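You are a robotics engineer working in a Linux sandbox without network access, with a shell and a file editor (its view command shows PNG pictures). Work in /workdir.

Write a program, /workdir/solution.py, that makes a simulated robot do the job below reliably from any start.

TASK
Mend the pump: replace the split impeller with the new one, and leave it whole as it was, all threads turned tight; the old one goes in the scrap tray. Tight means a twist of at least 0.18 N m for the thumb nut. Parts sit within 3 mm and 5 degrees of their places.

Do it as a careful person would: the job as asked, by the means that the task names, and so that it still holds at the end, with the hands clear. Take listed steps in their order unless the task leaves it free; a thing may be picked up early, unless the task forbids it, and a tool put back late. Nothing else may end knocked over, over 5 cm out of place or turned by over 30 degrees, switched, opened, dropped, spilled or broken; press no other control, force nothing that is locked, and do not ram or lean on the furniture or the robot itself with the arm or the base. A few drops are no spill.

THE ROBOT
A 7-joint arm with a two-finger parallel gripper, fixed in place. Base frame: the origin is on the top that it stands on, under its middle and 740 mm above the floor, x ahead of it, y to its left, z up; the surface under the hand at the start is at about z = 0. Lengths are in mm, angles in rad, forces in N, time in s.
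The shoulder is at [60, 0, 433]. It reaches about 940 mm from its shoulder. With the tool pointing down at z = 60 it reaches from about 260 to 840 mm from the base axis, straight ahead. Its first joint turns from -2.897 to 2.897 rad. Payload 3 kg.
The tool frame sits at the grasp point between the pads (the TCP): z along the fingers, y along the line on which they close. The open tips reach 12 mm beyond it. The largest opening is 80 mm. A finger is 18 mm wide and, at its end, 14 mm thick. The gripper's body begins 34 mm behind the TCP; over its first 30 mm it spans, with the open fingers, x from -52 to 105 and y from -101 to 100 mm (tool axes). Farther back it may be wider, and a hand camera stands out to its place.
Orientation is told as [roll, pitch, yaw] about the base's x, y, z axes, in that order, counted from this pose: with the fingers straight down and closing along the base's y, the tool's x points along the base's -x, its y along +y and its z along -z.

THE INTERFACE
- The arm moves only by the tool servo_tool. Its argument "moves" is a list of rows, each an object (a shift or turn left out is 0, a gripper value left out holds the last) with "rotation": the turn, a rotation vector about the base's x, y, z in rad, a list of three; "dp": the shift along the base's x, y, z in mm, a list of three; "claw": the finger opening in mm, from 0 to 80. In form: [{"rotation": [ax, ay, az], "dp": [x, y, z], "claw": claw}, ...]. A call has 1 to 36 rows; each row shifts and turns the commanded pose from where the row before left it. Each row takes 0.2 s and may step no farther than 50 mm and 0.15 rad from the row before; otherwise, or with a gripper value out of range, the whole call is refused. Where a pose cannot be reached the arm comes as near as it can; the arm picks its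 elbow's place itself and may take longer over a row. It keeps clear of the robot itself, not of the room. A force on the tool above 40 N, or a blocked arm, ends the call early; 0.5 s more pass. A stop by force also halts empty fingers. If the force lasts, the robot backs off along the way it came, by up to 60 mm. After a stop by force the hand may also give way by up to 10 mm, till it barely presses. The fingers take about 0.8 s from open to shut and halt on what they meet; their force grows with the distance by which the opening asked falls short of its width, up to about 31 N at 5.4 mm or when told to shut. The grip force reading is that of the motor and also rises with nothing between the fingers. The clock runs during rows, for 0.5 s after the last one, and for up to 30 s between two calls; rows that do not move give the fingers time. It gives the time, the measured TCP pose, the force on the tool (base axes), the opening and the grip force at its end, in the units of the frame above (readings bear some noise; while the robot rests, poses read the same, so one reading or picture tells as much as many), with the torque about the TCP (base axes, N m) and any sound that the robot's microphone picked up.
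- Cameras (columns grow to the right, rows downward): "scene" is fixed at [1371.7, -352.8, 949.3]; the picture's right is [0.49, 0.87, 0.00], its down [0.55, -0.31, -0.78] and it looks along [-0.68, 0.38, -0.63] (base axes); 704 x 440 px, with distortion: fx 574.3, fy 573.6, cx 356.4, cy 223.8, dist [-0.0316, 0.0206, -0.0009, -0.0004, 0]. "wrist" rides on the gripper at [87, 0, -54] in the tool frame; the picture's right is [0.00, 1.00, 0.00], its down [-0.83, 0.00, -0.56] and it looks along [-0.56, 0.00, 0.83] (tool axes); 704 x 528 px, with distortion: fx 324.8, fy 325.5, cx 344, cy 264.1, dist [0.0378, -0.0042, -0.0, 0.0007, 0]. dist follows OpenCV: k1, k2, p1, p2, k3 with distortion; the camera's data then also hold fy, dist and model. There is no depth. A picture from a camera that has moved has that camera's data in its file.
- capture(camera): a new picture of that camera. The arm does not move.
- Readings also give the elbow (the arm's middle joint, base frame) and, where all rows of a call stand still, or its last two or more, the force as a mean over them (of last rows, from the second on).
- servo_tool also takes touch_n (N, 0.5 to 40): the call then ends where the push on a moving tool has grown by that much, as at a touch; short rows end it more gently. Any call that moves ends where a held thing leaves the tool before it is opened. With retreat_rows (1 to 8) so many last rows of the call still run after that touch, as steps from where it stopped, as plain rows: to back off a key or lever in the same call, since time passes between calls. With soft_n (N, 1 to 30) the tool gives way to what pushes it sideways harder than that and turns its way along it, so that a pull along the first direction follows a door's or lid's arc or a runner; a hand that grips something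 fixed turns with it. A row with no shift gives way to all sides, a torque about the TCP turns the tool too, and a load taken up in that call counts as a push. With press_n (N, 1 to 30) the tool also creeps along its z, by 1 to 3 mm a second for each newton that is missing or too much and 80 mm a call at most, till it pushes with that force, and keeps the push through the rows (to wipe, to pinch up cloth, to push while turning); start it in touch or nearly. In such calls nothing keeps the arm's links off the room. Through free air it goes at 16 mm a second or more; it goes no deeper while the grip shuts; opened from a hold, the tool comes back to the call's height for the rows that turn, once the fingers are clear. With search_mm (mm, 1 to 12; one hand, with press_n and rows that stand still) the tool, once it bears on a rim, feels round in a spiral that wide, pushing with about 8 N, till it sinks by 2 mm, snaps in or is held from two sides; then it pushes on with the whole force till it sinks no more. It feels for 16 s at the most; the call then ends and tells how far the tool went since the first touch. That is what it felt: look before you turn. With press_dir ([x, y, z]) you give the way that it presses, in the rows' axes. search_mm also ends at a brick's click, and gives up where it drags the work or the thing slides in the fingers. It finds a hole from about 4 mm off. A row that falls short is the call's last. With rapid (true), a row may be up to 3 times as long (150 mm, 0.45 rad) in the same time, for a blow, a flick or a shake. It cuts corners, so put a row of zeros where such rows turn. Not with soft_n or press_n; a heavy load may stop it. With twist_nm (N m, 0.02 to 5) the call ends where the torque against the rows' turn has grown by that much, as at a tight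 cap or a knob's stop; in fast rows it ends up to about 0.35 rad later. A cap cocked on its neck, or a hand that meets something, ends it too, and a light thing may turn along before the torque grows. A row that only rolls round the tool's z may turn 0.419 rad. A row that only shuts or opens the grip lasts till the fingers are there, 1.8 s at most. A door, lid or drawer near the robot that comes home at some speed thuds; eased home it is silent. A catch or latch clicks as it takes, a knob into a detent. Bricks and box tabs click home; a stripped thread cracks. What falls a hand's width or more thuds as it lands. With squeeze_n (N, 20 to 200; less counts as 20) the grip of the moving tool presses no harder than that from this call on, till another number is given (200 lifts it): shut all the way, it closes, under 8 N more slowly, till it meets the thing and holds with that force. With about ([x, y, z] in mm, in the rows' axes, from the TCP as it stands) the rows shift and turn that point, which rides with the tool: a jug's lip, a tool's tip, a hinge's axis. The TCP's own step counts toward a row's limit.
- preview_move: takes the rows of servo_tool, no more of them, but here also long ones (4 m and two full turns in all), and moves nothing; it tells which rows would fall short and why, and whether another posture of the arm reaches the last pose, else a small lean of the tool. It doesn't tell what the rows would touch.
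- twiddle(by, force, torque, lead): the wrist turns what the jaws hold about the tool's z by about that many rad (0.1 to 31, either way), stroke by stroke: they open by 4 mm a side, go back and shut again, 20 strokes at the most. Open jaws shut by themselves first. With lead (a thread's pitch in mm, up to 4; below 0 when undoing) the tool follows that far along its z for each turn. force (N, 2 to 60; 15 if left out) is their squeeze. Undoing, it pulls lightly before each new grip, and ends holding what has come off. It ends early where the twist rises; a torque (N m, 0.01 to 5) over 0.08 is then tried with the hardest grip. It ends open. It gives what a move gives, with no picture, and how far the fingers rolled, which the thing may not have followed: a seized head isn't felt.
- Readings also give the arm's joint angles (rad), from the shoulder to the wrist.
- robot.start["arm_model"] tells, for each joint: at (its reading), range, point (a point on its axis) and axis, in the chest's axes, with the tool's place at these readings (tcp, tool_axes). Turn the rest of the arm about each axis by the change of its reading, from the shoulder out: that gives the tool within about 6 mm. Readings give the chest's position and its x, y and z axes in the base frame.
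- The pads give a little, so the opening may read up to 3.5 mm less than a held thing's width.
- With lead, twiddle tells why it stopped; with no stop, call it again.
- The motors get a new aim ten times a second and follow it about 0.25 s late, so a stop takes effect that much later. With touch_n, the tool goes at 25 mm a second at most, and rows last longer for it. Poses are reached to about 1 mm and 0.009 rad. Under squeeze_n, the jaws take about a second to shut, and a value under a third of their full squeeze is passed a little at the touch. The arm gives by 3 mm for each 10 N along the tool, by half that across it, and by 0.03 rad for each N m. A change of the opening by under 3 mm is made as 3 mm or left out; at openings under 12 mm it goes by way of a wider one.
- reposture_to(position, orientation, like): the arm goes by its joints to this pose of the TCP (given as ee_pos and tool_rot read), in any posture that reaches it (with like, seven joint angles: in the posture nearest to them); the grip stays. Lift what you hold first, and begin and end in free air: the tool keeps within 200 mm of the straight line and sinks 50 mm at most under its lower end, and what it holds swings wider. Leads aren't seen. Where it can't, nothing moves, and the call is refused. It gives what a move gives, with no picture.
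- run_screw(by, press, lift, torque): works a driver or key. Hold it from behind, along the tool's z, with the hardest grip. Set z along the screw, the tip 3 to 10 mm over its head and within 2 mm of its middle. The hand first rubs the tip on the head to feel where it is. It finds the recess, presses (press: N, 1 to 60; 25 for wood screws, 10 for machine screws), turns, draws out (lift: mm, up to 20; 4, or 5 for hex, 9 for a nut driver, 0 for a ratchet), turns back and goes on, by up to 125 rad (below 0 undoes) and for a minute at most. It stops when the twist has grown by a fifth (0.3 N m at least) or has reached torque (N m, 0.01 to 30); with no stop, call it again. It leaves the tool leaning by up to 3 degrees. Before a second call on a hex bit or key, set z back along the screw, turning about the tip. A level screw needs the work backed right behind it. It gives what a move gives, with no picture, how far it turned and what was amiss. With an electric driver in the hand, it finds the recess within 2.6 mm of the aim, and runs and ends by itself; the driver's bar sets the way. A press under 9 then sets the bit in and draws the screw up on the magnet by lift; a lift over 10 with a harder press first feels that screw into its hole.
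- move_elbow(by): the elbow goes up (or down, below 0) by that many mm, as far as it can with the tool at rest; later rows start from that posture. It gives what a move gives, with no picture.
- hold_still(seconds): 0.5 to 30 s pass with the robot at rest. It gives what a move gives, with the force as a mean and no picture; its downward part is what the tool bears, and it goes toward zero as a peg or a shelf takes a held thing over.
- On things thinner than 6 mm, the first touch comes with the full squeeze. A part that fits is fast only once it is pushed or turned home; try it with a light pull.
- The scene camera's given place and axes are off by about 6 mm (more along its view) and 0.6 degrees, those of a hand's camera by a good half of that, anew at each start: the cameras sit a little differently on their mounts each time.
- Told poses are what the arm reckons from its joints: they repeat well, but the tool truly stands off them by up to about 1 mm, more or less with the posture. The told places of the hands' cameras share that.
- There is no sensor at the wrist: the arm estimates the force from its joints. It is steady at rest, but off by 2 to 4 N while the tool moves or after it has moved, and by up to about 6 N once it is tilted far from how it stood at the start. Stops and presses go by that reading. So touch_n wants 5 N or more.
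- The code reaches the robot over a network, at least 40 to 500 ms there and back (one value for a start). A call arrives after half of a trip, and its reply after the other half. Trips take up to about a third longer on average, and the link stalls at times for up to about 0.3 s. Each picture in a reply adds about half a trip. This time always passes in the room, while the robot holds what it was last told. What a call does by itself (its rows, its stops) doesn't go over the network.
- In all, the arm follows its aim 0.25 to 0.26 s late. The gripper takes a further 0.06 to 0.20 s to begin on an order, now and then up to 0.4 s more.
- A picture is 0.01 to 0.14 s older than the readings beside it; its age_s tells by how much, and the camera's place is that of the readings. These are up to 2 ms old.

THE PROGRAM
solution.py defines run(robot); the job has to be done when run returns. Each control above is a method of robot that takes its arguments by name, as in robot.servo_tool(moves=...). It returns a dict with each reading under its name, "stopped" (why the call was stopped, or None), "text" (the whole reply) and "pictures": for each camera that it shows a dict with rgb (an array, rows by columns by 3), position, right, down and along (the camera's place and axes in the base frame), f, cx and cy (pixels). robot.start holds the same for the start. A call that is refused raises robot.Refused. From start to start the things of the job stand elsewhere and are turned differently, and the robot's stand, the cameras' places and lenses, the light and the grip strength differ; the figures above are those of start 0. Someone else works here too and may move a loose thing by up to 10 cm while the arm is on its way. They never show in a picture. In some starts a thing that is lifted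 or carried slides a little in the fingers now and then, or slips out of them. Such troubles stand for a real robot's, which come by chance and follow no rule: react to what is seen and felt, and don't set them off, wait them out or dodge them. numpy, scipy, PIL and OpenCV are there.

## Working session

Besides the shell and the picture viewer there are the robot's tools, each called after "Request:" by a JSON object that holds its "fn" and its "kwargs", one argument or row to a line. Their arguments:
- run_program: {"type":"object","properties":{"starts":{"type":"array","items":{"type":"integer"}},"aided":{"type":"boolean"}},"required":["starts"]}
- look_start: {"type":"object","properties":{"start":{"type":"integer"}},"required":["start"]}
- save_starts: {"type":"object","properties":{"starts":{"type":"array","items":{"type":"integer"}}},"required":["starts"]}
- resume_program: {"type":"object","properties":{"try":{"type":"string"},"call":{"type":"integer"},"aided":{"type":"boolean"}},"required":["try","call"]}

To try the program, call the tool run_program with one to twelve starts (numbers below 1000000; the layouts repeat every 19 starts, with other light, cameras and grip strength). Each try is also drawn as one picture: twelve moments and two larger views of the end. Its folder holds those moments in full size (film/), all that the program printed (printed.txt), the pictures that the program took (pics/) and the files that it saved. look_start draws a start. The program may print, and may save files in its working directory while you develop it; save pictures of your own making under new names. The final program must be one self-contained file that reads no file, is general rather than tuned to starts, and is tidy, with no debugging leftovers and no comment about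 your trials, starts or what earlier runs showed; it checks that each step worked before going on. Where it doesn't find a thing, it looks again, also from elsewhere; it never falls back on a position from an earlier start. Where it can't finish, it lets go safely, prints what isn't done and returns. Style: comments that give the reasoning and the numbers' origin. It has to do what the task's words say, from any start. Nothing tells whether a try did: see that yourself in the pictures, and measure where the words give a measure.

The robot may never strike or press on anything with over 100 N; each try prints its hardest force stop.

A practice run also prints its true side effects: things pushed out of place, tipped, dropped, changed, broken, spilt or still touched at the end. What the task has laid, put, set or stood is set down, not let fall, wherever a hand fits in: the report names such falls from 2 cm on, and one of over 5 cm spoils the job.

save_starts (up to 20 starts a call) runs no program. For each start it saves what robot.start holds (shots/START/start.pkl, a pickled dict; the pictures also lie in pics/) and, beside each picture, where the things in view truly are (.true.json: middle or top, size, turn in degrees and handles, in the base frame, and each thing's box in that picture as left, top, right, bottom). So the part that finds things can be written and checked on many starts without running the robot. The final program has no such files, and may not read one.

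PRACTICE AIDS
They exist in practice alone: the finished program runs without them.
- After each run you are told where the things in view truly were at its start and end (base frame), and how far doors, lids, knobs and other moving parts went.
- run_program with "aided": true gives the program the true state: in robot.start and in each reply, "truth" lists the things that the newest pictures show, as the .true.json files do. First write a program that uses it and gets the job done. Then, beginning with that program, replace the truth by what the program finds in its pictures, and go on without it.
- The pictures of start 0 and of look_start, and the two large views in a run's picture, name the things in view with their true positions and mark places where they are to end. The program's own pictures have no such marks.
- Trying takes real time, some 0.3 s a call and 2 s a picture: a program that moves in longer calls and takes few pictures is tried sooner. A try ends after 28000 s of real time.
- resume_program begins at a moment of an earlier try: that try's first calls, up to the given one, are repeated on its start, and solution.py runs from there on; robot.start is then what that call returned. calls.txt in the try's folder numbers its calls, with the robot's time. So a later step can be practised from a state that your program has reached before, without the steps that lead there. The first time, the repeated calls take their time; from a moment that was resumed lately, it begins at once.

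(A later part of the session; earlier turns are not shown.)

```bash
cd /workdir && wc -l src/*.py && cat src/10_geometry.py src/20_parts.py
```

```text
  192 src/10_geometry.py
   86 src/20_parts.py
  279 src/30_vision.py
  136 src/40_arm.py
  211 src/50_bench.py
  288 src/60_job.py
   76 src/90_dev.py
 1268 total
import cv2
import numpy as np
from scipy import ndimage
from scipy.spatial.transform import Rotation

# --------------------------------------------------------------------------
# Poses are 4 x 4 matrices; lengths are in mm and angles in rad.
# --------------------------------------------------------------------------

DEG = np.pi / 180
FINGERS_DOWN = np.diag([-1.0, 1.0, -1.0, 1.0])  # the tool at roll = pitch = yaw = 0


def pose(position=(0, 0, 0), turn=(0, 0, 0)):
    """The pose with this origin and this rotation vector."""
    T = np.eye(4)
    T[:3, :3] = cv2.Rodrigues(np.array(turn, float))[0]
    T[:3, 3] = position
    return T


def upright(x=0.0, y=0.0, z=0.0, yaw=0.0):
    return pose((x, y, z), (0, 0, yaw))


def inverse(T):
    return np.linalg.inv(T)


def apply(T, points):
    return np.asarray(points, float) @ T[:3, :3].T + T[:3, 3]


def turn_of(T):
    return Rotation.from_matrix(T[:3, :3]).as_rotvec()


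def yaw_of(T):
    return np.arctan2(T[1, 0], T[0, 0])


def tilt_of(T):
    return np.arccos(np.clip(T[2, 2], -1, 1))


def wrap(angle, period=2 * np.pi):
    return (angle + period / 2) % period - period / 2


def shifted(T, shift):
    """T moved along the base's axes."""
    return pose(shift) @ T


def raised(T, by):
    return shifted(T, (0, 0, by))


def nudged(T, step, centre=(0, 0, 0)):
    """T shifted by step[:3] and turned by step[3:] about its point `centre`, in the outer axes."""
    at = apply(T, centre)
    return pose(at + step[:3], step[3:6]) @ pose(-at) @ T


def gap(A, B):
    """The distance between two poses' origins on the table's plane."""
    return np.hypot(*(A[:2, 3] - B[:2, 3]))


# --------------------------------------------------------------------------
# Shapes: every part is a few cylinders and boxes, plus lines on its faces.
# --------------------------------------------------------------------------

def circle(radius, z, x=0.0, y=0.0):
    """Points about 1.5 mm apart on a level circle, and their tangents."""
    a = np.linspace(0, 2 * np.pi, int(np.clip(4.1 * radius, 12, 100)), endpoint=False)
    c, s = np.cos(a), np.sin(a)
    return np.c_[x + radius * c, y + radius * s, z + 0 * a], np.c_[-s, c, 0 * a]


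def line(a, b):
    """Points about 1.5 mm apart on a line (40 at most), and their tangents."""
    a, b = np.array(a, float), np.array(b, float)
    length = np.linalg.norm(b - a)
    n = int(np.clip(length / 1.53, 1, 40))
    t = (np.arange(n) + 0.5) / n
    return a + np.outer(t, b - a), np.tile((b - a) / length, (n, 1))


def outline(corners, z):
    """The sides of a level polygon."""
    return [line((*a, z), (*b, z)) for a, b in zip(corners, corners[1:] + corners[:1])]


class Solid:
    """A box or a cylinder round its own z. `edges` names those that show in pictures:
    t(op), b(ottom), s(ides)."""

    def __init__(self, round_, frame, half, edges, colour):
        self.round, self.frame, self.half = round_, frame, np.array(half, float)
        self.edges, self.colour, self.back = edges, colour, inverse(frame)

    def curves(self, eye):
        """Its edges as seen from `eye`: (points, tangents) in the part's frame."""
        a, b, h = self.half
        ends = [z for key, z in (('t', h), ('b', -h)) if key in self.edges]
        if self.round:
            found = [circle(a, z) for z in ends]
            x, y, _ = apply(self.back, eye)
            spread = np.arccos(min(1.0, a / max(np.hypot(x, y), 1e-6)))
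            posts = [(a * np.cos(t), a * np.sin(t)) for t in np.arctan2(y, x) + np.array([-spread, spread])]
        else:
            posts = [(a, b), (-a, b), (-a, -b), (a, -b)]
            found = [side for z in ends for side in outline(posts, z)]
        if 's' in self.edges:
            found += [line((*post, -h), (*post, h)) for post in posts]
        return [(apply(self.frame, P), D @ self.frame[:3, :3].T) for P, D in found]

    def corners(self):
        """Points whose hull is the solid."""
        a = np.arange(16) * np.pi / 8
        ring = np.c_[np.cos(a), np.sin(a)] if self.round else [(1, 1), (-1, 1), (-1, -1), (1, -1)]
        return apply(self.frame, np.array([(x, y, z) for x, y in ring for z in (-1, 1)]) * self.half)

    def hides(self, eye, points):
        """Which points lie behind or inside it. It is shrunk a little, so as not to hide its own edges."""
        o, d = apply(self.back, eye), (points - eye) @ self.back[:3, :3].T + 1e-9
        half = self.half - 0.15
        t1, t2 = (-half - o) / d, (half - o) / d
        enter, leave = np.minimum(t1, t2), np.maximum(t1, t2)
        if self.round:
            a, b = (d[:, :2] ** 2).sum(1), d[:, :2] @ o[:2]
            root = np.sqrt(np.maximum(b * b - a * (o[:2] @ o[:2] - half[0] ** 2), 0))
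            enter[:, 0], leave[:, 0] = (-b - root) / a, (-b + root) / a
        return np.maximum(enter.max(1), 0) < np.minimum(leave.min(1), 1)

    def distance(self, points):
        """Signed distance of points in the part's frame from its surface."""
        q = np.abs(points @ self.back[:3, :3].T + self.back[:3, 3])
        if self.round:
            q[..., 0], q[..., 1] = np.hypot(q[..., 0], q[..., 1]), -1e6
        q -= self.half
        return np.linalg.norm(np.maximum(q, 0), axis=-1) + np.minimum(q.max(-1), 0)

    def skin(self, step):
        """Points about `step` apart on its surface, its edges included."""
        grid = np.stack(np.meshgrid(*[np.linspace(-1, 1, int(np.ceil(2 * h / step)) + 1) for h in self.half]), -1)
        P = grid.reshape(-1, 3)
        P = P[np.abs(P).max(1) > 0.999]
        if self.round:  # draw each square of the grid in to a circle
            P[:, :2] *= (np.abs(P[:, :2]).max(1) / np.maximum(np.hypot(P[:, 0], P[:, 1]), 1e-9))[:, None]
        return apply(self.frame, P * self.half)


def cylinder(radius, z0, z1, at=np.eye(4), edges='tbs', colour=None):
    return Solid(True, at @ upright(z=(z0 + z1) / 2), (radius, radius, (z1 - z0) / 2), edges, colour)


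def box(low, high, at=np.eye(4), edges='tbs', colour=None):
    low, high = np.array(low, float), np.array(high, float)
    return Solid(False, at @ pose((low + high) / 2), (high - low) / 2, edges, colour)


class Shape:
    def __init__(self, solids, marks=()):
        self.solids, self.marks = list(solids), list(marks)

    def at(self, T):
        return Shape([Solid(s.round, T @ s.frame, s.half, s.edges, s.colour) for s in self.solids],
                     [(apply(T, P), D @ T[:3, :3].T) for P, D in self.marks])

    def __add__(self, other):
        return Shape(self.solids + other.solids, self.marks + other.marks)

    def curves(self, eye):
        found = self.marks + [c for s in self.solids if s.edges for c in s.curves(eye)]
        return np.vstack([P for P, _ in found]), np.vstack([D for _, D in found])

    def hides(self, eye, points):
        hidden = np.zeros(len(points), bool)
        for s in self.solids:
            hidden |= s.hides(eye, points)
        return hidden

    def distance(self, points):
        return np.min([s.distance(points) for s in self.solids], axis=0)

    def skin(self, step):
        return np.vstack([s.skin(step) for s in self.solids])


NOTHING = Shape([])


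# --------------------------------------------------------------------------
# The things of the job. Sizes were measured on the parts in the hand camera.
# Each stands on z = 0 of its own frame; the pump's x points out of its outlet.
# --------------------------------------------------------------------------

# Colours are told against the table's, so that the light's colour and strength drop out:
# log(red / green), log(blue / green), log brightness; then how far hue and brightness stray in shade.
WOOD = (0.0, 0.0, 0.0, 0.11, 0.85)
RED = (0.8, 0.2, -0.7, 0.3, 1.2)
BLUE = (-0.41, 0.45, -0.65, 0.17, 0.9)
PALE = (-0.14, 0.27, -0.05, 0.1, 0.75)
GREY = (-0.18, 0.31, -0.45, 0.14, 0.85)
DARK = (-0.19, 0.34, -0.9, 0.12, 0.6)
CREAM = (-0.12, 0.17, -0.15, 0.08, 0.95)
BROWN = (0.07, -0.01, -1.05, 0.14, 0.6)

STUDS = [upright(yaw=a) @ upright(40) for a in (45 * DEG, 225 * DEG)]
STUD_TIP = 114.5
PITCH = 1.0  # of the studs' right-hand thread
THREAD_TURNS = 6.0  # from a nut's seat to where it comes free


def ears(height, colour):
    """The two bored ears by which the chamber and the cover sit on the studs."""
    return Shape([cylinder(9, 0, height, stud, colour=colour) for stud in STUDS]
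                 + [box((-14, -4, 0), (-8.5, 4, height), stud, edges='') for stud in STUDS],
                 [circle(4.5, height, *stud[:2, 3]) for stud in STUDS])


def impeller(colour):
    vanes = [box((5, -1, 1), (18, 1, 13.4), upright(yaw=k * 60 * DEG), edges='t') for k in range(6)]
    return Shape([cylinder(18, 0, 3.1, edges='tb', colour=colour), cylinder(7, 1, 22, edges='ts', colour=colour)] + vanes)


ARROW = [(44.9, -9.3), (63.2, -9.3), (63.2, -15.2), (76.5, -6.1), (63.2, 3.0), (63.2, -2.9), (44.9, -2.9)]
MOTOR = Shape(
    [box((-80, -55, 0), (80, 55, 9), edges='t', colour=BLUE),
     box((-37, -31, 8), (37, 31, 25), edges=''), box((-36, -25, 8), (34, 25, 63), edges=''),
     cylinder(32, 63, 70, edges='t'), cylinder(12.7, 70, 73, edges=''), cylinder(3, 73, 86.4, edges='t')]
    + [solid for stud in STUDS for solid in (cylinder(9, 63, 70.6, stud, edges='t'),
                                             cylinder(2.95, 70, 113, stud, edges='s'),
                                             cylinder(2, 110, STUD_TIP, stud, edges='t'))],
    [circle(3.35, 11.7, x, y) for x in (-70, 70) for y in (-45, 45)]  # the plate's screws
    + [circle(22.2, 70.5), circle(24.6, 70.5)] + outline(ARROW, 9.1))  # the sealing ring, the arrow

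OUTLET = pose((0, 0, 13.3), (0, 90 * DEG, 0))
CHAMBER = ears(26, GREY) + Shape(
    [cylinder(26, 0, 26, colour=GREY), cylinder(9.1, 20, 44.6, OUTLET, edges='s', colour=GREY),
     cylinder(9.7, 44.6, 49.4, OUTLET)], [circle(11.9, 26)])
COVER = ears(6, CREAM) + Shape(
    [cylinder(26, 0, 6, colour=CREAM), cylinder(13.1, 2, 17, edges='s', colour=CREAM),
     cylinder(13.85, 17, 19, edges='t'), cylinder(12.7, 17, 21, edges='t')], [circle(10, 21)])
NUT = Shape([cylinder(8.6, 0, 3.5, edges='tb'), cylinder(6.95, 1, 22, edges='s', colour=RED),
             cylinder(13.1, 21.2, 31.8, colour=RED)])
WHOLE_PUMP = (MOTOR + CHAMBER.at(upright(z=70)) + COVER.at(upright(z=96))
              + NUT.at(STUDS[0] @ upright(z=102)) + NUT.at(STUDS[1] @ upright(z=102)))

TRAY = Shape([box((-60, -45, 0), (60, 45, 4), edges='', colour=DARK)]
             + [box(low, high, upright(yaw=a), edges='', colour=DARK) for a in (0, np.pi)
                for low, high in (((-58, 45, 0), (58, 49.5, 29.5)), ((60, -43, 0), (64.5, 43, 29.5)))],
             [line(*apply(upright(yaw=a), ends)) for a in (0, np.pi)  # the rim, without its round corners
              for ends in ([(-52, 50, 30), (52, 50, 30)], [(65, -37, 30), (65, 37, 30)])])
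TRAY_FLOOR = 4.0

# The leaflet is an A3 card that leans back on a foot; its frame is at the middle of its lower edge.
LEAFLET_CARD = pose((0, 0, 1.5), (62 * DEG, 0, 0))
LEAFLET = Shape([box((-210, 0, -3), (210, 299, 0), LEAFLET_CARD, edges='t', colour=PALE),
                 box((-210, 5, 0), (210, 193, 3), edges='')])

# The robot's own plate overhangs the table; on it stand the arm's foot and a post.
STAND = Shape([box((-215, -135, 0), (155, 225, 105)), cylinder(95, 105, 520, upright(50)),
               cylinder(35, 105, 700, upright(-160, 165))])


def fingers(opening, spare=0.0):
    """The two fingers in the tool's frame, `spare` larger than they are."""
    y = opening / 2
    return Shape([box(np.subtract(low, spare), np.add(high, spare), upright(yaw=a), edges='') for a in (0, np.pi)
                  for low, high in (((-9.5, y + 1, -11), (9.5, y + 15, 12)), ((-11, y + 4, -40), (11, y + 31, -11)))])


# The rest of the hand, in the tool's frame: body, flange, camera, and the box opposite the camera.
PALM = Shape([box((-32, -102, -104), (32, 102, -35)), box((-44, -95, -150), (44, 95, -104)),
              box((30, -22, -88), (118, 22, -38)), box((-53, -20, -80), (-30, 20, -38))])
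```

```bash
cd /workdir && cat src/30_vision.py
```

```text
# --------------------------------------------------------------------------
# Seeing
# --------------------------------------------------------------------------

class View:
    """A picture with its camera's pose and lens. `hand` is what of the robot shows in it."""

    def __init__(self, picture, hand=NOTHING, mount=np.eye(4), wood=None):
        axes = np.array([picture[key] for key in ('right', 'down', 'along')]).T
        self.camera = pose(picture['position'], Rotation.from_matrix(axes).as_rotvec()) @ mount
        self.lens = np.array([[picture['f'], 0, picture['cx']], [0, picture['fy'], picture['cy']], [0, 0, 1]])
        self.distortion = np.array(picture['dist'], float)
        rgb = picture['rgb'].astype(np.float32)
        self.size = np.array(rgb.shape[1::-1])
        self.image = cv2.GaussianBlur(rgb, (0, 0), 0.6)  # just enough to calm the grain
        self.hand, self.open = hand, ~self.silhouette(hand)
        logs = np.log(cv2.GaussianBlur(rgb, (0, 0), 1.0) + 4)
        tone = np.dstack([logs[..., 0] - logs[..., 1], logs[..., 2] - logs[..., 1], logs.mean(2)])
        self.wood = self.table_tone(tone, wood)
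        self.tone, self.likenesses = tone - self.wood, {}

    @property
    def eye(self):
        return self.camera[:3, 3]

    def table_tone(self, tone, known):
        """The table is the yellowest large area within reach: start there and move to the nearest mode."""
        v, u = np.mgrid[0:self.size[1]:6, 0:self.size[0]:6].reshape(2, -1)
        near = np.linalg.norm(self.onto(np.c_[u, v], 0), axis=1) < 1000
        tones = tone[v, u][near & self.open[v, u]]
        mode = known
        if known is None:
            mode = np.median(tones[tones[:, 1] <= np.percentile(tones[:, 1], 25)], axis=0)
        for _ in range(4):
            alike = np.linalg.norm((tones - mode)[:, :2], axis=1) < 0.06
            if alike.sum() > 200:
                mode = np.median(tones[alike], axis=0)
        return mode.astype(np.float32)

    def project(self, points, camera=None):
        q = apply(inverse(self.camera if camera is None else camera), points)
        x, y = (q[..., k] / np.maximum(q[..., 2], 1e-3) for k in (0, 1))
        k1, k2, p1, p2, k3 = self.distortion
        r = np.minimum(x * x + y * y, 3)  # the lens's polynomial holds only within the picture
        gain = 1 + r * (k1 + r * (k2 + r * k3)) + 2 * (p1 * y + p2 * x).clip(-0.1, 0.1)
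        return np.stack([x * gain + p2 * r, y * gain + p1 * r], -1) * self.lens.diagonal()[:2] + self.lens[:2, 2]

    def onto(self, pixels, z):
        """Where the rays of these pixels meet the level plane at height z."""
        flat = cv2.undistortPoints(np.array(pixels, float).reshape(-1, 1, 2), self.lens, self.distortion)[:, 0]
        rays = np.c_[flat, np.ones(len(flat))] @ self.camera[:3, :3].T
        return self.eye + rays * ((z - self.eye[2]) / np.minimum(rays[:, 2:], -1e-3))

    def sample(self, image, points):
        """The image's values at these places, and which of them are in view and not behind the hand."""
        uv = self.project(points)
        u, v = np.moveaxis(np.rint(uv.clip(0, self.size - 1)).astype(int), -1, 0)
        return image[v, u], ((uv >= 0) & (uv <= self.size - 1)).all(-1) & self.open[v, u]

    def silhouette(self, shape):
        mask = np.zeros(self.size[::-1], np.uint8)
        for solid in shape.solids:
            corners = self.project(solid.corners()).clip(-5000, 5000)
            cv2.fillConvexPoly(mask, cv2.convexHull(np.rint(corners * 8).astype(np.int32)), 1, shift=3)
        return mask > 0

    def likeness(self, colour):
        """From 0 to 1, how near each pixel is to this colour."""
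        if colour not in self.likenesses:
            off = np.square((self.tone - np.float32(colour[:3])) / np.float32(colour[3:4] + colour[3:]))
            self.likenesses[colour] = np.exp(-np.square(off.sum(2)))
        return self.likenesses[colour]

    def edges_near(self, pixels, normals, reach):
        """For each pixel: how far along its normal the likeliest edge within `reach` lies, and its contrast."""
        steps = np.arange(-reach - 1, reach + 1.01, 0.5)
        profile = 0
        for side in (-1, 0, 1):  # averaged over three lines side by side
            at = (pixels + side * normals[:, ::-1] * (-1, 1))[:, None] + steps[:, None] * normals[:, None]
            profile = profile + cv2.remap(self.image, at.astype(np.float32), None, cv2.INTER_LINEAR) / 3
        slope = np.linalg.norm(profile[:, 2:] - profile[:, :-2], axis=2)
        before, here, after, steps = slope[:, :-2], slope[:, 1:-1], slope[:, 2:], steps[2:-2]
        merit = (here >= before) * (here >= after) * np.sqrt(here) * np.exp(-(steps / reach) ** 2)
        best = np.arange(len(pixels)), merit.argmax(1)
        a, b, c = before[best], here[best], after[best]
        return steps[best[1]] + 0.25 * (a - c) / np.minimum(a - 2 * b + c, -1e-6), b * (merit[best] > 0)

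    def match_edges(self, shape, others, reach):
        """The shape's visible edge points, with their normals in the picture, their offsets to the
        picture's edges, and a weight from 0 (grain) to 1 (a clear edge)."""
        points, tangents = shape.curves(self.eye)
        pixels = self.project(points)
        along = self.project(points + 0.1 * tangents) - pixels
        length = np.linalg.norm(along, axis=1)
        keep = ((pixels > 5) & (pixels < self.size - 6)).all(1) & (length > 0.3 * np.median(length))
        keep[keep] = ~(shape + others + self.hand).hides(self.eye, points[keep])
        if not keep.any():
            return np.zeros((0, 3)), np.zeros((0, 2)), np.zeros(0), np.zeros(0)
        normals = along[keep, ::-1] * (1, -1) / length[keep, None]
        offsets, contrast = self.edges_near(pixels[keep], normals, reach)
        return points[keep], normals, offsets, np.clip((contrast - 2.5) / 6, 0, 1)


def fit(shape, guess, spread, views, others=NOTHING, reaches=(8, 5, 3, 2, 1.5), mount_spread=None):
    """Move a shape from `guess` till its edges lie on the pictures' edges.

    `spread` is how far off the guess may be (three shifts, three turns, in the base's axes); `reaches`
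    is how many pixels each round looks for edges. With `mount_spread` the camera's seat on the hand
    is fitted as well. Returns the pose, the share of its edges that were found, and the seat's error."""
    sigma = np.r_[spread, [] if mount_spread is None else mount_spread]
    x = np.zeros(len(sigma))  # the unknowns, in units of their spreads

    def state(x):
        step = np.r_[x * sigma, np.zeros(6)]
        return nudged(guess, step[:6]), pose(step[6:9], step[9:12])

    cameras = [view.camera for view in views]
    for reach in reaches:
        (T, mount), slopes, offsets, weights = state(x), [], [], []
        nearby = [state(x + 1e-3 * unit) for unit in np.eye(len(x))]
        for view, camera in zip(views, cameras):
            view.camera = camera @ mount
            points, normals, offset, weight = view.match_edges(shape.at(T), others, reach)
            own, pixels = apply(inverse(T), points), view.project(points)
            slopes.append(np.stack([((view.project(apply(U, own), camera @ m) - pixels) * normals).sum(1) / 1e-3
                                    for U, m in nearby], 1))
            offsets.append(offset)
            weights.append(weight)
            view.camera = camera
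        J, offsets, weights = np.vstack(slopes), np.concatenate(offsets), np.concatenate(weights)
        step = np.zeros(len(x))
        for _ in range(6):  # reweighted least squares: edges of other things get little say
            w = weights / (1 + (3 * (J @ step - offsets) / reach) ** 2) ** 2
            step = np.linalg.solve((J.T * w) @ J + np.eye(len(x)), (J.T * w) @ offsets - x)
        x += step
    T, mount = state(x)
    found = (weights * (np.abs(J @ step - offsets) < 0.9)).sum() / max(len(weights), 40)
    return T, found, mount


def colour_match(shape, views, others=NOTHING):
    """From 0 to 1, how well the visible faces have the shape's colours; each colour counts alike."""
    scores = []
    for colour in {solid.colour for solid in shape.solids} - {None}:
        points = Shape([solid for solid in shape.solids if solid.colour == colour]).skin(6)
        values = []
        for view in views:
            value, seen = view.sample(view.likeness(colour), points)
            seen[seen] = ~(shape + others).hides(view.eye, points[seen])
            values += list(value[seen])
        scores.append(np.sum(values) / max(len(values), 5))
    return np.prod(scores) ** (1 / len(scores))


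def pump_guesses(views):
    """Poses at which the whole pump may stand, best first: wherever two red spots are as far apart as
    its two knobs. The leaflet shows such spots too, so each guess is rated by the pump's colours."""
    guesses = []
    for view in views:
        _, _, stats, centres = cv2.connectedComponentsWithStats((view.likeness(RED) > 0.5).astype(np.uint8))
        spots = view.onto(centres, 124)[:, :2]  # the height of the red of a seated nut
        area = stats[:, 4] * (np.linalg.norm(view.onto(centres, 124) - view.eye, axis=1) / view.lens[0, 0]) ** 2
        spots = spots[(area > 150) & (area < 1500) & (np.linalg.norm(spots, axis=1) < 1000)]  # a nut shows 400 to 700 mm^2
        for a in spots:
            for b in spots:
                if abs(np.linalg.norm(a - b) - 80) < 16:
                    guesses.append(upright(*(a + b) / 2, yaw=np.arctan2(*(a - b)[::-1]) - 45 * DEG))
    rated = [(colour_match(WHOLE_PUMP.at(T), views), T) for T in guesses]
    return sorted(rated, key=lambda item: -item[0])


CELL = 5.0
PLAN = np.stack(np.meshgrid(*2 * [np.arange(-950, 951, CELL)], 0.0), -1)[:, :, 0]  # the table, as far as the arm reaches


def looks_of(colour, points, views, known):
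    """Per view, how near each place looks to the colour; NaN where it is out of sight or behind a known thing."""
    looks = []
    for view in views:
        covered = cv2.dilate(view.silhouette(known).astype(np.uint8), np.ones((7, 7))) > 0
        value, seen = view.sample(np.where(covered, np.nan, view.likeness(colour)), points)
        looks.append(np.where(seen, value, np.nan))
    return np.array(looks)


def bare_table(views):
    """The cells of PLAN that show wood from at least one side, and the whole top, which is their hull."""
    patches, _ = ndimage.label(ndimage.binary_opening((looks_of(WOOD, PLAN, views, NOTHING) > 0.5).any(0)))
    bare = patches == 1 + np.bincount(patches.ravel(), minlength=2)[1:].argmax()
    top = np.zeros(bare.shape, np.uint8)
    if bare.any():
        cv2.fillConvexPoly(top, cv2.convexHull(cv2.findNonZero(bare.astype(np.uint8))), 1)
    return bare, ndimage.binary_erosion(top, iterations=3)


def clutter(views, known):
    """Points on whatever else stands on the table. Each cell that never shows wood is built
    up as long as no view sees the table through it."""
    looks = looks_of(WOOD, PLAN, views, known)
    standing = ndimage.binary_opening((looks <= 0.5).any(0) & ~(looks > 0.5).any(0), np.ones((3, 3)))
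    points = []
    for z in np.arange(15.0, 300, 15):
        below = standing.copy()
        standing[below] = ~(looks_of(WOOD, PLAN[below] + (0, 0, z), views, known) > 0.5).any(0)
        points.append(PLAN[below & ~ndimage.binary_erosion(standing, border_value=1)] + (0, 0, z))
    return np.vstack(points)


def find_leaflet(views, bare, top):
    """The leaflet's pose, or None. Its lower edge has bare table before it and none behind it;
    its whole outline then has wood just outside and none just inside."""
    x, y = np.meshgrid(*2 * [np.arange(-43, 44) * CELL])
    guesses = []
    for yaw in np.arange(0, 360, 3) * DEG:
        u, v = np.abs(x * np.cos(yaw) + y * np.sin(yaw)), y * np.cos(yaw) - x * np.sin(yaw)
        strips = (bare, (u < 210) & (abs(v + 9) < 7)), (top & ~bare, (u < 210) & (abs(v - 13) < 11))
        score = sum(cv2.filter2D(np.float32(cells), -1, strip / strip.sum()) for cells, strip in strips)
        guesses.append((score.max(), upright(*PLAN[np.unravel_index(score.argmax(), score.shape)], yaw)))
    rims = [np.vstack([P[::4] for P, _ in outline([(-u, -v), (u, -v), (u, 299 + v), (-u, 299 + v)], 0)])
            for u, v in ((213, 3), (207, -3))]
    for _, T in sorted(guesses, key=lambda item: -item[0])[:10]:
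        for steps in ((12, 3, 0.015), (3, 1.5, 0.004)):
            near = [T @ upright(u, v, 0, yaw) for u, v, yaw in np.mgrid[-8:9, -4:5, -3:4].reshape(3, -1).T * steps]
            outside, inside = (looks_of(WOOD, np.array([apply(U @ LEAFLET_CARD, rim) for U in near]), views, NOTHING)
                               for rim in rims)
            T = near[np.nansum(outside - 2 * inside, axis=(0, 2)).argmax()]
        T, found, _ = fit(LEAFLET, T, (3, 3, 1, 0.01, 0.01, 0.01), views, reaches=(6, 6, 4, 3, 2))
        if found > 0.5 and colour_match(LEAFLET.at(T), views) > 0.4:
            return T
    return None


def slide_over(view, shape, evidence):
    """Slide the shape's outline over a picture of evidence for it. Returns how well it
    fills the best place near by (inside less around, up to 1), and the shift that takes it there."""
    inside = view.silhouette(shape).astype(np.uint8)
    u, v, w, h = cv2.boundingRect(inside)
    if w * h < 30:
        return -1.0, np.zeros(3)
    rim, play = 2 + (w + h) // 20, (w + h) // 5
    inside = np.pad(inside[v:v + h, u:u + w], rim)
    around = cv2.dilate(inside, np.ones((2 * rim + 1, 2 * rim + 1))) - inside
    window = cv2.warpAffine(evidence, np.float32([[1, 0, rim + play - u], [0, 1, rim + play - v]]),
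                            (w + 2 * (rim + play), h + 2 * (rim + play)), borderValue=0.4)
    scores = cv2.matchTemplate(window, np.float32(inside / inside.sum() - around / around.sum()), cv2.TM_CCORR)
    _, score, _, at = cv2.minMaxLoc(scores)
    middle = np.mean([solid.frame[:3, 3] for solid in shape.solids], axis=0)
    return score, view.onto(view.project(middle) + at - play, middle[2])[0] - middle


def find(shape, colour, lies, views, known, top):
    """Look all over the table for a loose thing that lies in one of the poses `lies`, shifted.
    Returns (merit, pose) of the best match. Blobs of its colour and size are tried first by
    outline, and the best of those by their edges."""
    corners = np.vstack([solid.corners() for solid in shape.solids])
    radius, height = np.ptp(corners, axis=0)[:2].mean() / 2, corners[:, 2].max()
    looks = looks_of(colour, PLAN + (0, 0, height / 2), views, known)
    plan = np.nansum(looks, axis=0) / np.maximum(np.isfinite(looks).sum(0), 1)
    blobs = ndimage.gaussian_filter(plan, 0.5 * radius / CELL) - ndimage.gaussian_filter(plan, 1.1 * radius / CELL)
    peaks = np.argwhere((blobs == ndimage.maximum_filter(blobs, 7)) & (blobs > 0.06) & top)
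    guesses = []
    for cell in sorted(map(tuple, peaks), key=lambda cell: -blobs[cell])[:6]:
        box_round = PLAN[cell] + np.array([(x, y, 0.5) for x in (-1, 0, 1) for y in (-1, 0, 1)]) * (radius, radius, height)
        shown = np.isfinite(looks_of(colour, box_round, views, known)).sum(1)
        view = max(zip(shown, views), key=lambda item: (item[0], -np.linalg.norm(item[1].eye - PLAN[cell])))[1]
        evidence = np.where(view.open & ~view.silhouette(known), view.likeness(colour), np.float32(0.4))
        for lie in lies:
            T = shifted(lie, PLAN[cell])
            score, shift = slide_over(view, shape.at(T), evidence)
            guesses.append((score, shifted(T, shift)))
    best = 0.0, None
    for score, T in sorted(guesses, key=lambda item: -item[0])[:8]:
        if score > 0.25:
            T, found, _ = fit(shape, T, (4, 4, 0.7, 0.03, 0.03, 0.15), views, known, (6, 5, 4, 3, 2, 1.5))
            merit = found * score * colour_match(shape.at(T), views, known)
            best = max(best, (merit, T), key=lambda item: item[0])
    return best
```

```bash
cd /workdir && cat src/40_arm.py src/50_bench.py
```

```text
# --------------------------------------------------------------------------
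# Moving
# --------------------------------------------------------------------------

class Trouble(Exception):
    """A step did not go as it should."""


SHOULDER = np.array([60.0, 0.0, 433.0])
# The hand's twist is its yaw against the direction in which the arm points. The last joint
# lets it go from -2.08 to 3.65 rad; 0.3 is kept free at each end for the elbow's wandering.
TWIST_MIDDLE, TWIST_SPAN = 0.785, 2.56
HIGH = 380.0  # at this height of the TCP the hand clears everything, the 265 mm tall leaflet too
STILL = {'dp': [0, 0, 0]}


def stance(tool):
    """A tool pose as (radius, direction, height, twist, lean about x, lean about y). Straight lines
    in these numbers go round the robot, and never through the last joint's stop."""
    x, y, _ = tool[:3, 3] - SHOULDER
    up = -tool[:3, 2]
    lean = np.cross((0, 0, 1), up) / np.sinc(np.arccos(np.clip(up[2], -1, 1)) / np.pi)
    direction = np.arctan2(y, x)
    twist = yaw_of(pose(turn=-lean) @ tool @ FINGERS_DOWN) - direction
    return np.array([np.hypot(x, y), direction, tool[2, 3], wrap(twist - TWIST_MIDDLE) + TWIST_MIDDLE, *lean[:2]])


def tool_at(radius, direction, height, twist, lean_x=0.0, lean_y=0.0):
    at = SHOULDER[0] + radius * np.cos(direction), radius * np.sin(direction), height
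    return pose(at, (lean_x, lean_y, 0)) @ upright(yaw=direction + twist) @ FINGERS_DOWN


def wrist_of(tool):
    """The wrist's middle: by the arm's model, 207 mm behind the TCP and 88 mm in toward the robot."""
    along = tool[:3, 2]
    sideways = np.cross((0, 0, 1), tool[:3, 3] - SHOULDER)
    outward = np.cross(along, sideways)
    return tool[:3, 3] - 207 * along - 88 * outward / np.linalg.norm(outward)


def within_reach(tool):
    """The arm's two long links hold the wrist from 212 to 719 mm off the shoulder."""
    return (214 < np.linalg.norm(wrist_of(tool) - SHOULDER) < 705
            and abs(stance(tool)[3] - TWIST_MIDDLE) < TWIST_SPAN)


def rows_along(poses, stride=40.0):
    """servo_tool's rows through these poses: at most `stride` mm and 0.14 rad each."""
    rows = []
    for a, b in zip(poses, poses[1:]):
        shift, turn = b[:3, 3] - a[:3, 3], turn_of(b @ inverse(a))
        n = max(1, int(np.ceil(max(np.linalg.norm(shift) / stride, np.linalg.norm(turn) / 0.14))))
        rows += [{'dp': list(shift / n), 'rotation': list(turn / n)}] * n
    return rows


def between(A, B, spacing=38.0):
    """Poses from A to B, evenly spaced in stance."""
    a, b = stance(A), stance(B)
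    length = np.linalg.norm([b[0] - a[0], (b[1] - a[1]) * max(a[0], b[0]), b[2] - a[2]])
    turn = abs(b[1] + b[3] - a[1] - a[3]) + np.linalg.norm(b[4:] - a[4:])
    n = max(1, int(np.ceil(max(length / spacing, turn / 0.135))))
    return [tool_at(*c) for c in np.linspace(a, b, n + 1)]


def clearance(tool, opening, points, load=NOTHING):
    """How much room the hand has to these points and to the table, beyond what it needs: 1.5 mm for the
    fingers and what they hold, whose places are known well, and 9 mm for the body and the wrist."""
    near = points[np.abs(points - tool[:3, 3]).max(1) < 330]
    own = np.vstack([apply(inverse(tool), near), [0, 0, 500]])
    own = own[(np.abs(own[:, :2]).max(1) < 150) & (own[:, 2] > -190)]
    tips = fingers(opening)
    lowest = [min(apply(tool, solid.corners())[:, 2].min() for solid in shape.solids) for shape in (tips, PALM)]
    wrist = np.linalg.norm(near - wrist_of(tool), axis=1).min(initial=500) - 100
    return min(min((tips + load).distance(own).min(), lowest[0]) - 1.5,
               min(PALM.distance(own).min(), lowest[1], wrist) - 9)


class Arm:
    def __init__(self, robot):
        self.robot = robot
        self.read(robot.start)

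    def read(self, reply):
        turn = Rotation.from_euler('xyz', reply['tool_rot']).as_rotvec()
        self.tool = pose(reply['ee_pos'], turn) @ FINGERS_DOWN
        self.opening, self.joints = reply['grip_width'], reply['joint angles']
        return reply

    def call(self, control, **arguments):
        try:
            return self.read(getattr(self.robot, control)(**arguments))
        except self.robot.Refused as refusal:
            raise Trouble(f'the robot refused a move ({refusal})')

    def run(self, rows, **options):
        """Send rows, 36 a call. Returns why they were stopped, or None."""
        for k in range(0, len(rows), 36):
            reply = self.call('servo_tool', moves=rows[k:k + 36], **options)
            if reply['stopped']:
                return reply['stopped']
        return None

    def follow(self, *legs):
        """Go through free air along lists of poses, halting between them so that no corner is cut."""
        rows, last = [], self.tool
        for leg in legs:
            rows += rows_along([last] + leg) + [STILL]
            last = leg[-1]
        stopped = self.run(rows + [STILL])
        if stopped or np.linalg.norm(self.tool[:3, 3] - last[:3, 3]) > 20:
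            raise Trouble(f'the arm did not get where it was sent ({stopped or "out of reach"})')

    def trim(self, goal):
        """A short move that ends on the goal. The joints stick by about 0.5 mm, so it is tried again."""
        for _ in range(3):
            self.follow([goal])
            if np.linalg.norm(self.tool[:3, 3] - goal[:3, 3]) < 0.45:
                break

    def feel(self, goal, stride=2.5, touch=12):
        """Go slowly toward the goal, and stop at a touch. The force reading wanders by 4 N while the
        arm moves, so less than 10 N would stop it in mid-air. Returns how far it fell short."""
        self.run(rows_along([self.tool, goal], stride), touch_n=touch)
        way = goal[:3, 3] - self.tool[:3, 3]
        return np.linalg.norm(way)

    def grip(self, opening):
        self.run([{'claw': opening}])

    def roll(self, angle, rise=0.0, first=(), step=0.4, **options):
        """Turn the hand about the vertical; a row that only rolls may turn 0.419 rad."""
        n = int(np.ceil(abs(angle) / step))
        return self.run(list(first) + [{'rotation': [0, 0, angle / n], 'dp': [0, 0, rise / n]}] * n, **options)


# --------------------------------------------------------------------------
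# What is where
# --------------------------------------------------------------------------

class Thing:
    """Something loose. It looks the same after a turn by `period` (0: by any angle)."""

    def __init__(self, name, shape, colour, period):
        self.name, self.shape, self.colour, self.period = name, shape, colour, period
        self.skin = shape.skin(4)
        self.pose = None
        self.on_pump = False

    def lies(self):
        """The ways in which it may stand on the table, about 13 degrees apart."""
        return [upright(yaw=a) for a in np.arange(0, self.period + 1e-6, 12 * DEG)[:30]]


class Part(Thing):
    """A part of the pump. `seat` is its place in the pump's frame, and `entry` how far above that it comes off
    its studs or shaft. It is taken `grip` above its foot, where it is `width` wide, with the hand at one
    of the yaws `ways`. On its seat it may be turned by any of `turns`."""

    def __init__(self, name, shape, colour, period, seat, entry, grip, width, ways, turns):
        super().__init__(name, shape, colour, period)
        self.seat, self.entry, self.grip, self.width = seat, entry, grip, width
        self.ways, self.turns = np.array(ways) * DEG, np.array(turns) * DEG
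        self.opening = width + 17

    def grasp(self, way, pitch=0.0):
        """The tool's pose in the part's frame. A pitched hand goes higher, to keep its tips' corners as high."""
        return upright(z=self.grip + 9.5 * abs(np.sin(pitch)) - 12 * (1 - np.cos(pitch)), yaw=way) \
            @ FINGERS_DOWN @ pose(turn=(0, pitch, 0))


class Bench:
    """The robot's picture of the table, and the looking and moving that keep it true."""

    def __init__(self, robot):
        self.robot, self.arm = robot, Arm(robot)
        self.mount, self.wood = np.eye(4), None  # the hand camera's seat, and the table's tone in it
        self.pump = self.leaflet = None
        self.held = self.in_hand = None
        self.fixed = STAND.skin(12)
        all_round = range(0, 360, 15)
        # The fingertips reach 12 mm past the TCP. Each grip keeps them just clear of what lies below:
        # of the cover's pipe (nuts), the cover's disc, the outlet's middle (chamber) and the vanes.
        self.nuts = [Part('thumb nut', NUT, RED, 0, stud @ upright(z=102), 12.5, 29.5, 26, all_round, all_round)
                     for stud in STUDS]
        self.cover = Part('inlet cover', COVER, CREAM, np.pi, upright(z=96), 18.5, 20, 26.5,
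                          (15, 45, 75, 195, 225, 255), [0])
        self.chamber = Part('pump chamber', CHAMBER, GREY, 2 * np.pi, upright(z=70), 44.5, 22, 52,
                            (20, 45, 200, 225), [0])
        self.old, self.new = (Part(name, impeller(colour), colour, 60 * DEG, upright(z=73), 13.4, 26.2, 14,
                                   all_round, range(0, 360, 60))
                              for name, colour in (('split impeller', BROWN), ('new impeller', PALE)))
        self.tray = Thing('scrap tray', TRAY, DARK, np.pi)
        self.things = self.nuts + [self.cover, self.chamber, self.old, self.new, self.tray]

    def placed(self, without=None):
        return [thing for thing in self.things if thing.pose is not None and thing not in (without, self.held)]

    def known(self, without=None):
        """The shapes of all that is known, where it is."""
        shapes = [thing.shape.at(thing.pose) for thing in self.placed(without)] + [MOTOR.at(self.pump)]
        if self.leaflet is not None:
            shapes.append(LEAFLET.at(self.leaflet))
        if self.held not in (None, without):
            shapes.append(self.held.shape.at(self.arm.tool @ self.in_hand))
        return sum(shapes, NOTHING)

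    def obstacles(self, without=None):
        return np.vstack([self.fixed] + [apply(thing.pose, thing.skin) for thing in self.placed(without)])

    def look(self):
        picture = self.robot.capture(camera='wrist')['pictures']['wrist']
        view = View(picture, fingers(self.arm.opening, spare=2.5).at(self.arm.tool), self.mount, self.wood)
        if self.wood is not None:
            self.wood = view.wood
        return view

    def travel(self, goal):
        """Go up, across and down to the goal, no higher than leaves 8 mm of extra room all the way."""
        start, points = self.arm.tool, self.obstacles()
        load = self.held.shape.at(self.in_hand) if self.held else NOTHING
        routes = []
        for height in np.arange(min(max(start[2, 3], goal[2, 3]), 400), 420, 20):
            across = between(raised(start, height - start[2, 3]), raised(goal, height - goal[2, 3]))
            routes.append((min(clearance(T, self.arm.opening, points, load) for T in across), across))
            if routes[-1][0] > 8:
                break
        room, across = max(routes, key=lambda item: item[0])
        if room < 0:
            raise Trouble('there is no free way for the hand')
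        self.arm.follow(across[:1], across[1:], [goal])

    def look_round(self, radius, direction, height):
        """Four pictures, a quarter turn of the hand apart."""
        twists = [-1.55, 0.0, 1.57, 3.1]
        if stance(self.arm.tool)[3] > TWIST_MIDDLE:
            twists.reverse()
        views = []
        for twist in twists:
            self.arm.follow(between(self.arm.tool, tool_at(radius, direction, height, twist)))
            views.append(self.look())
        return views

    def survey(self):
        """Find the pump, settle the camera's seat on it, and map the table."""
        arm = self.arm
        pictures = self.robot.start['pictures']
        first = [View(pictures['scene']), View(pictures['wrist'], fingers(arm.opening, spare=2.5).at(arm.tool))]
        arm.follow([raised(arm.tool, max(0, HIGH - arm.tool[2, 3]))])
        hints = [stance(T @ FINGERS_DOWN)[:2] for score, T in pump_guesses(first)[:1] if score > 0.35]
        for radius, direction in hints + [(600, a) for a in (0.3, 1.1, 1.9, -0.5, -1.3)]:
            # Off the pump's axis, so that these views and the near ones don't all turn about one line.
            views = self.look_round(radius + (70 if radius < 470 else -70), direction, HIGH)
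            if self.find_pump(views):
                break
        else:
            raise Trouble('the pump was not found')
        self.wood = np.median([view.wood for view in views], axis=0)
        radius, direction = stance(self.pump @ FINGERS_DOWN)[:2]
        views += self.look_round(max(radius, 320), direction, 215)
        # Only the outlet and the arrow tell the pump's front from its back.
        found = self.calibrate([self.pump, self.pump @ upright(yaw=np.pi)], views, (6, 6, 4, 3, 2, 1.5))
        if found < 0.55:
            raise Trouble('the pump does not look as it should')
        for part in self.nuts + [self.cover, self.chamber, self.old]:
            part.pose, part.on_pump = self.pump @ part.seat, True
        self.bare, self.top = bare_table(views)
        self.leaflet = find_leaflet(views, self.bare, self.top)
        for thing in (self.tray, self.new):
            self.spot(thing, views)
        self.fixed = np.vstack([self.fixed, clutter(views, self.known() + STAND), MOTOR.at(self.pump).skin(4)]
                               + ([] if self.leaflet is None else [LEAFLET.at(self.leaflet).skin(7)]))

    def find_pump(self, views):
        for score, guess in pump_guesses(views)[:4]:
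            if score > 0.35 and self.calibrate([guess], views, (10, 10, 8, 8, 6, 6, 4, 4, 3, 2)) > 0.55:
                return True
        return False

    def calibrate(self, guesses, views, reaches):
        """Fit the whole pump and the camera's seat together. The seat is said to be off by some 3 mm
        (more along the view) and 0.3 degrees. Returns the share of the pump's edges that were found."""
        fits = [fit(WHOLE_PUMP, T, (6, 6, 0.7, 0.002, 0.002, 0.08), views, reaches=reaches,
                    mount_spread=(2, 2, 4, 0.005, 0.005, 0.005)) for T in guesses]
        T, found, mount = max(fits, key=lambda item: item[1])
        if found > 0.55:
            self.pump, self.mount = T, self.mount @ mount
            for view in views:
                view.camera = view.camera @ mount
        return found

    def refit_pump(self, view):
        """The arm's told pose is off by up to 1 mm, and differently in each posture. So the pump is placed
        anew in each near picture, along with what sits on it."""
        seated = [part for part in self.placed() if part.on_pump]
        shape = sum((part.shape.at(inverse(self.pump) @ part.pose) for part in seated), MOTOR)
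        others = self.held.shape.at(self.arm.tool @ self.in_hand) if self.held else NOTHING
        T, found, _ = fit(shape, self.pump, (1, 1, 0.4, 0.001, 0.001, 0.008), [view], others, (5, 4, 3, 2, 1.5))
        if found > 0.4:
            for part in seated:
                part.pose = T @ inverse(self.pump) @ part.pose
            self.pump = T

    def spot(self, thing, views):
        """Search these views for a thing on the table."""
        merit, T = find(thing.shape, thing.colour, thing.lies(), views, self.known(thing), self.top)
        if merit < 0.15:
            return False
        if thing.pose is not None and thing.period:  # of the poses that look alike, keep the nearest to the last
            off = yaw_of(inverse(thing.pose) @ T)
            T = T @ upright(yaw=wrap(off, thing.period) - off)
        thing.pose, thing.on_pump = T, False
        return True

    def match(self, thing, view, guesses, spread, reaches=(8, 6, 4, 3, 2, 1.5)):
        """Fit a thing from each guess till one fits well. Returns the best pose, or None."""
        others, best = self.known(thing), (0.0, None)
        for guess in guesses:
            T, found, _ = fit(thing.shape, guess, spread, [view], others, reaches)
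            if found > best[0] and colour_match(thing.shape.at(T), [view], others) > 0.3:
                best = found, T
            if best[0] > 0.65:
                break
        return best[1] if best[0] > 0.4 else None

    def sight(self, thing, view):
        """Update the pose of a thing that ought to be in this near view. False if it isn't there."""
        if thing.on_pump:
            self.refit_pump(view)
            return True
        T = self.match(thing, view, [thing.pose], (3, 3, 0.5, 0.01, 0.01, 0.1))
        if T is not None:
            thing.pose = T
        return T is not None or self.spot(thing, [view])

    def sight_held(self, view):
        """Update the held part's pose in the hand. It stays midway between the pads, but may have
        slid along them or swung about the line between them."""
        tool = self.arm.tool
        guesses = [tool @ pose((x, 0, z), (0, swing, 0)) @ self.in_hand
                   for x, z, swing in ((0, 0, 0), (0, 4, 0), (0, 0, 0.2), (0, 0, -0.2), (4, 0, 0), (-4, 0, 0), (0, 8, 0))]
        T = self.match(self.held, view, guesses, (2, 2, 2, 0.05, 0.05, 0.05))
        if T is None:
            raise Trouble(f'the {self.held.name} cannot be made out in the hand')
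        self.in_hand = inverse(tool) @ T
```

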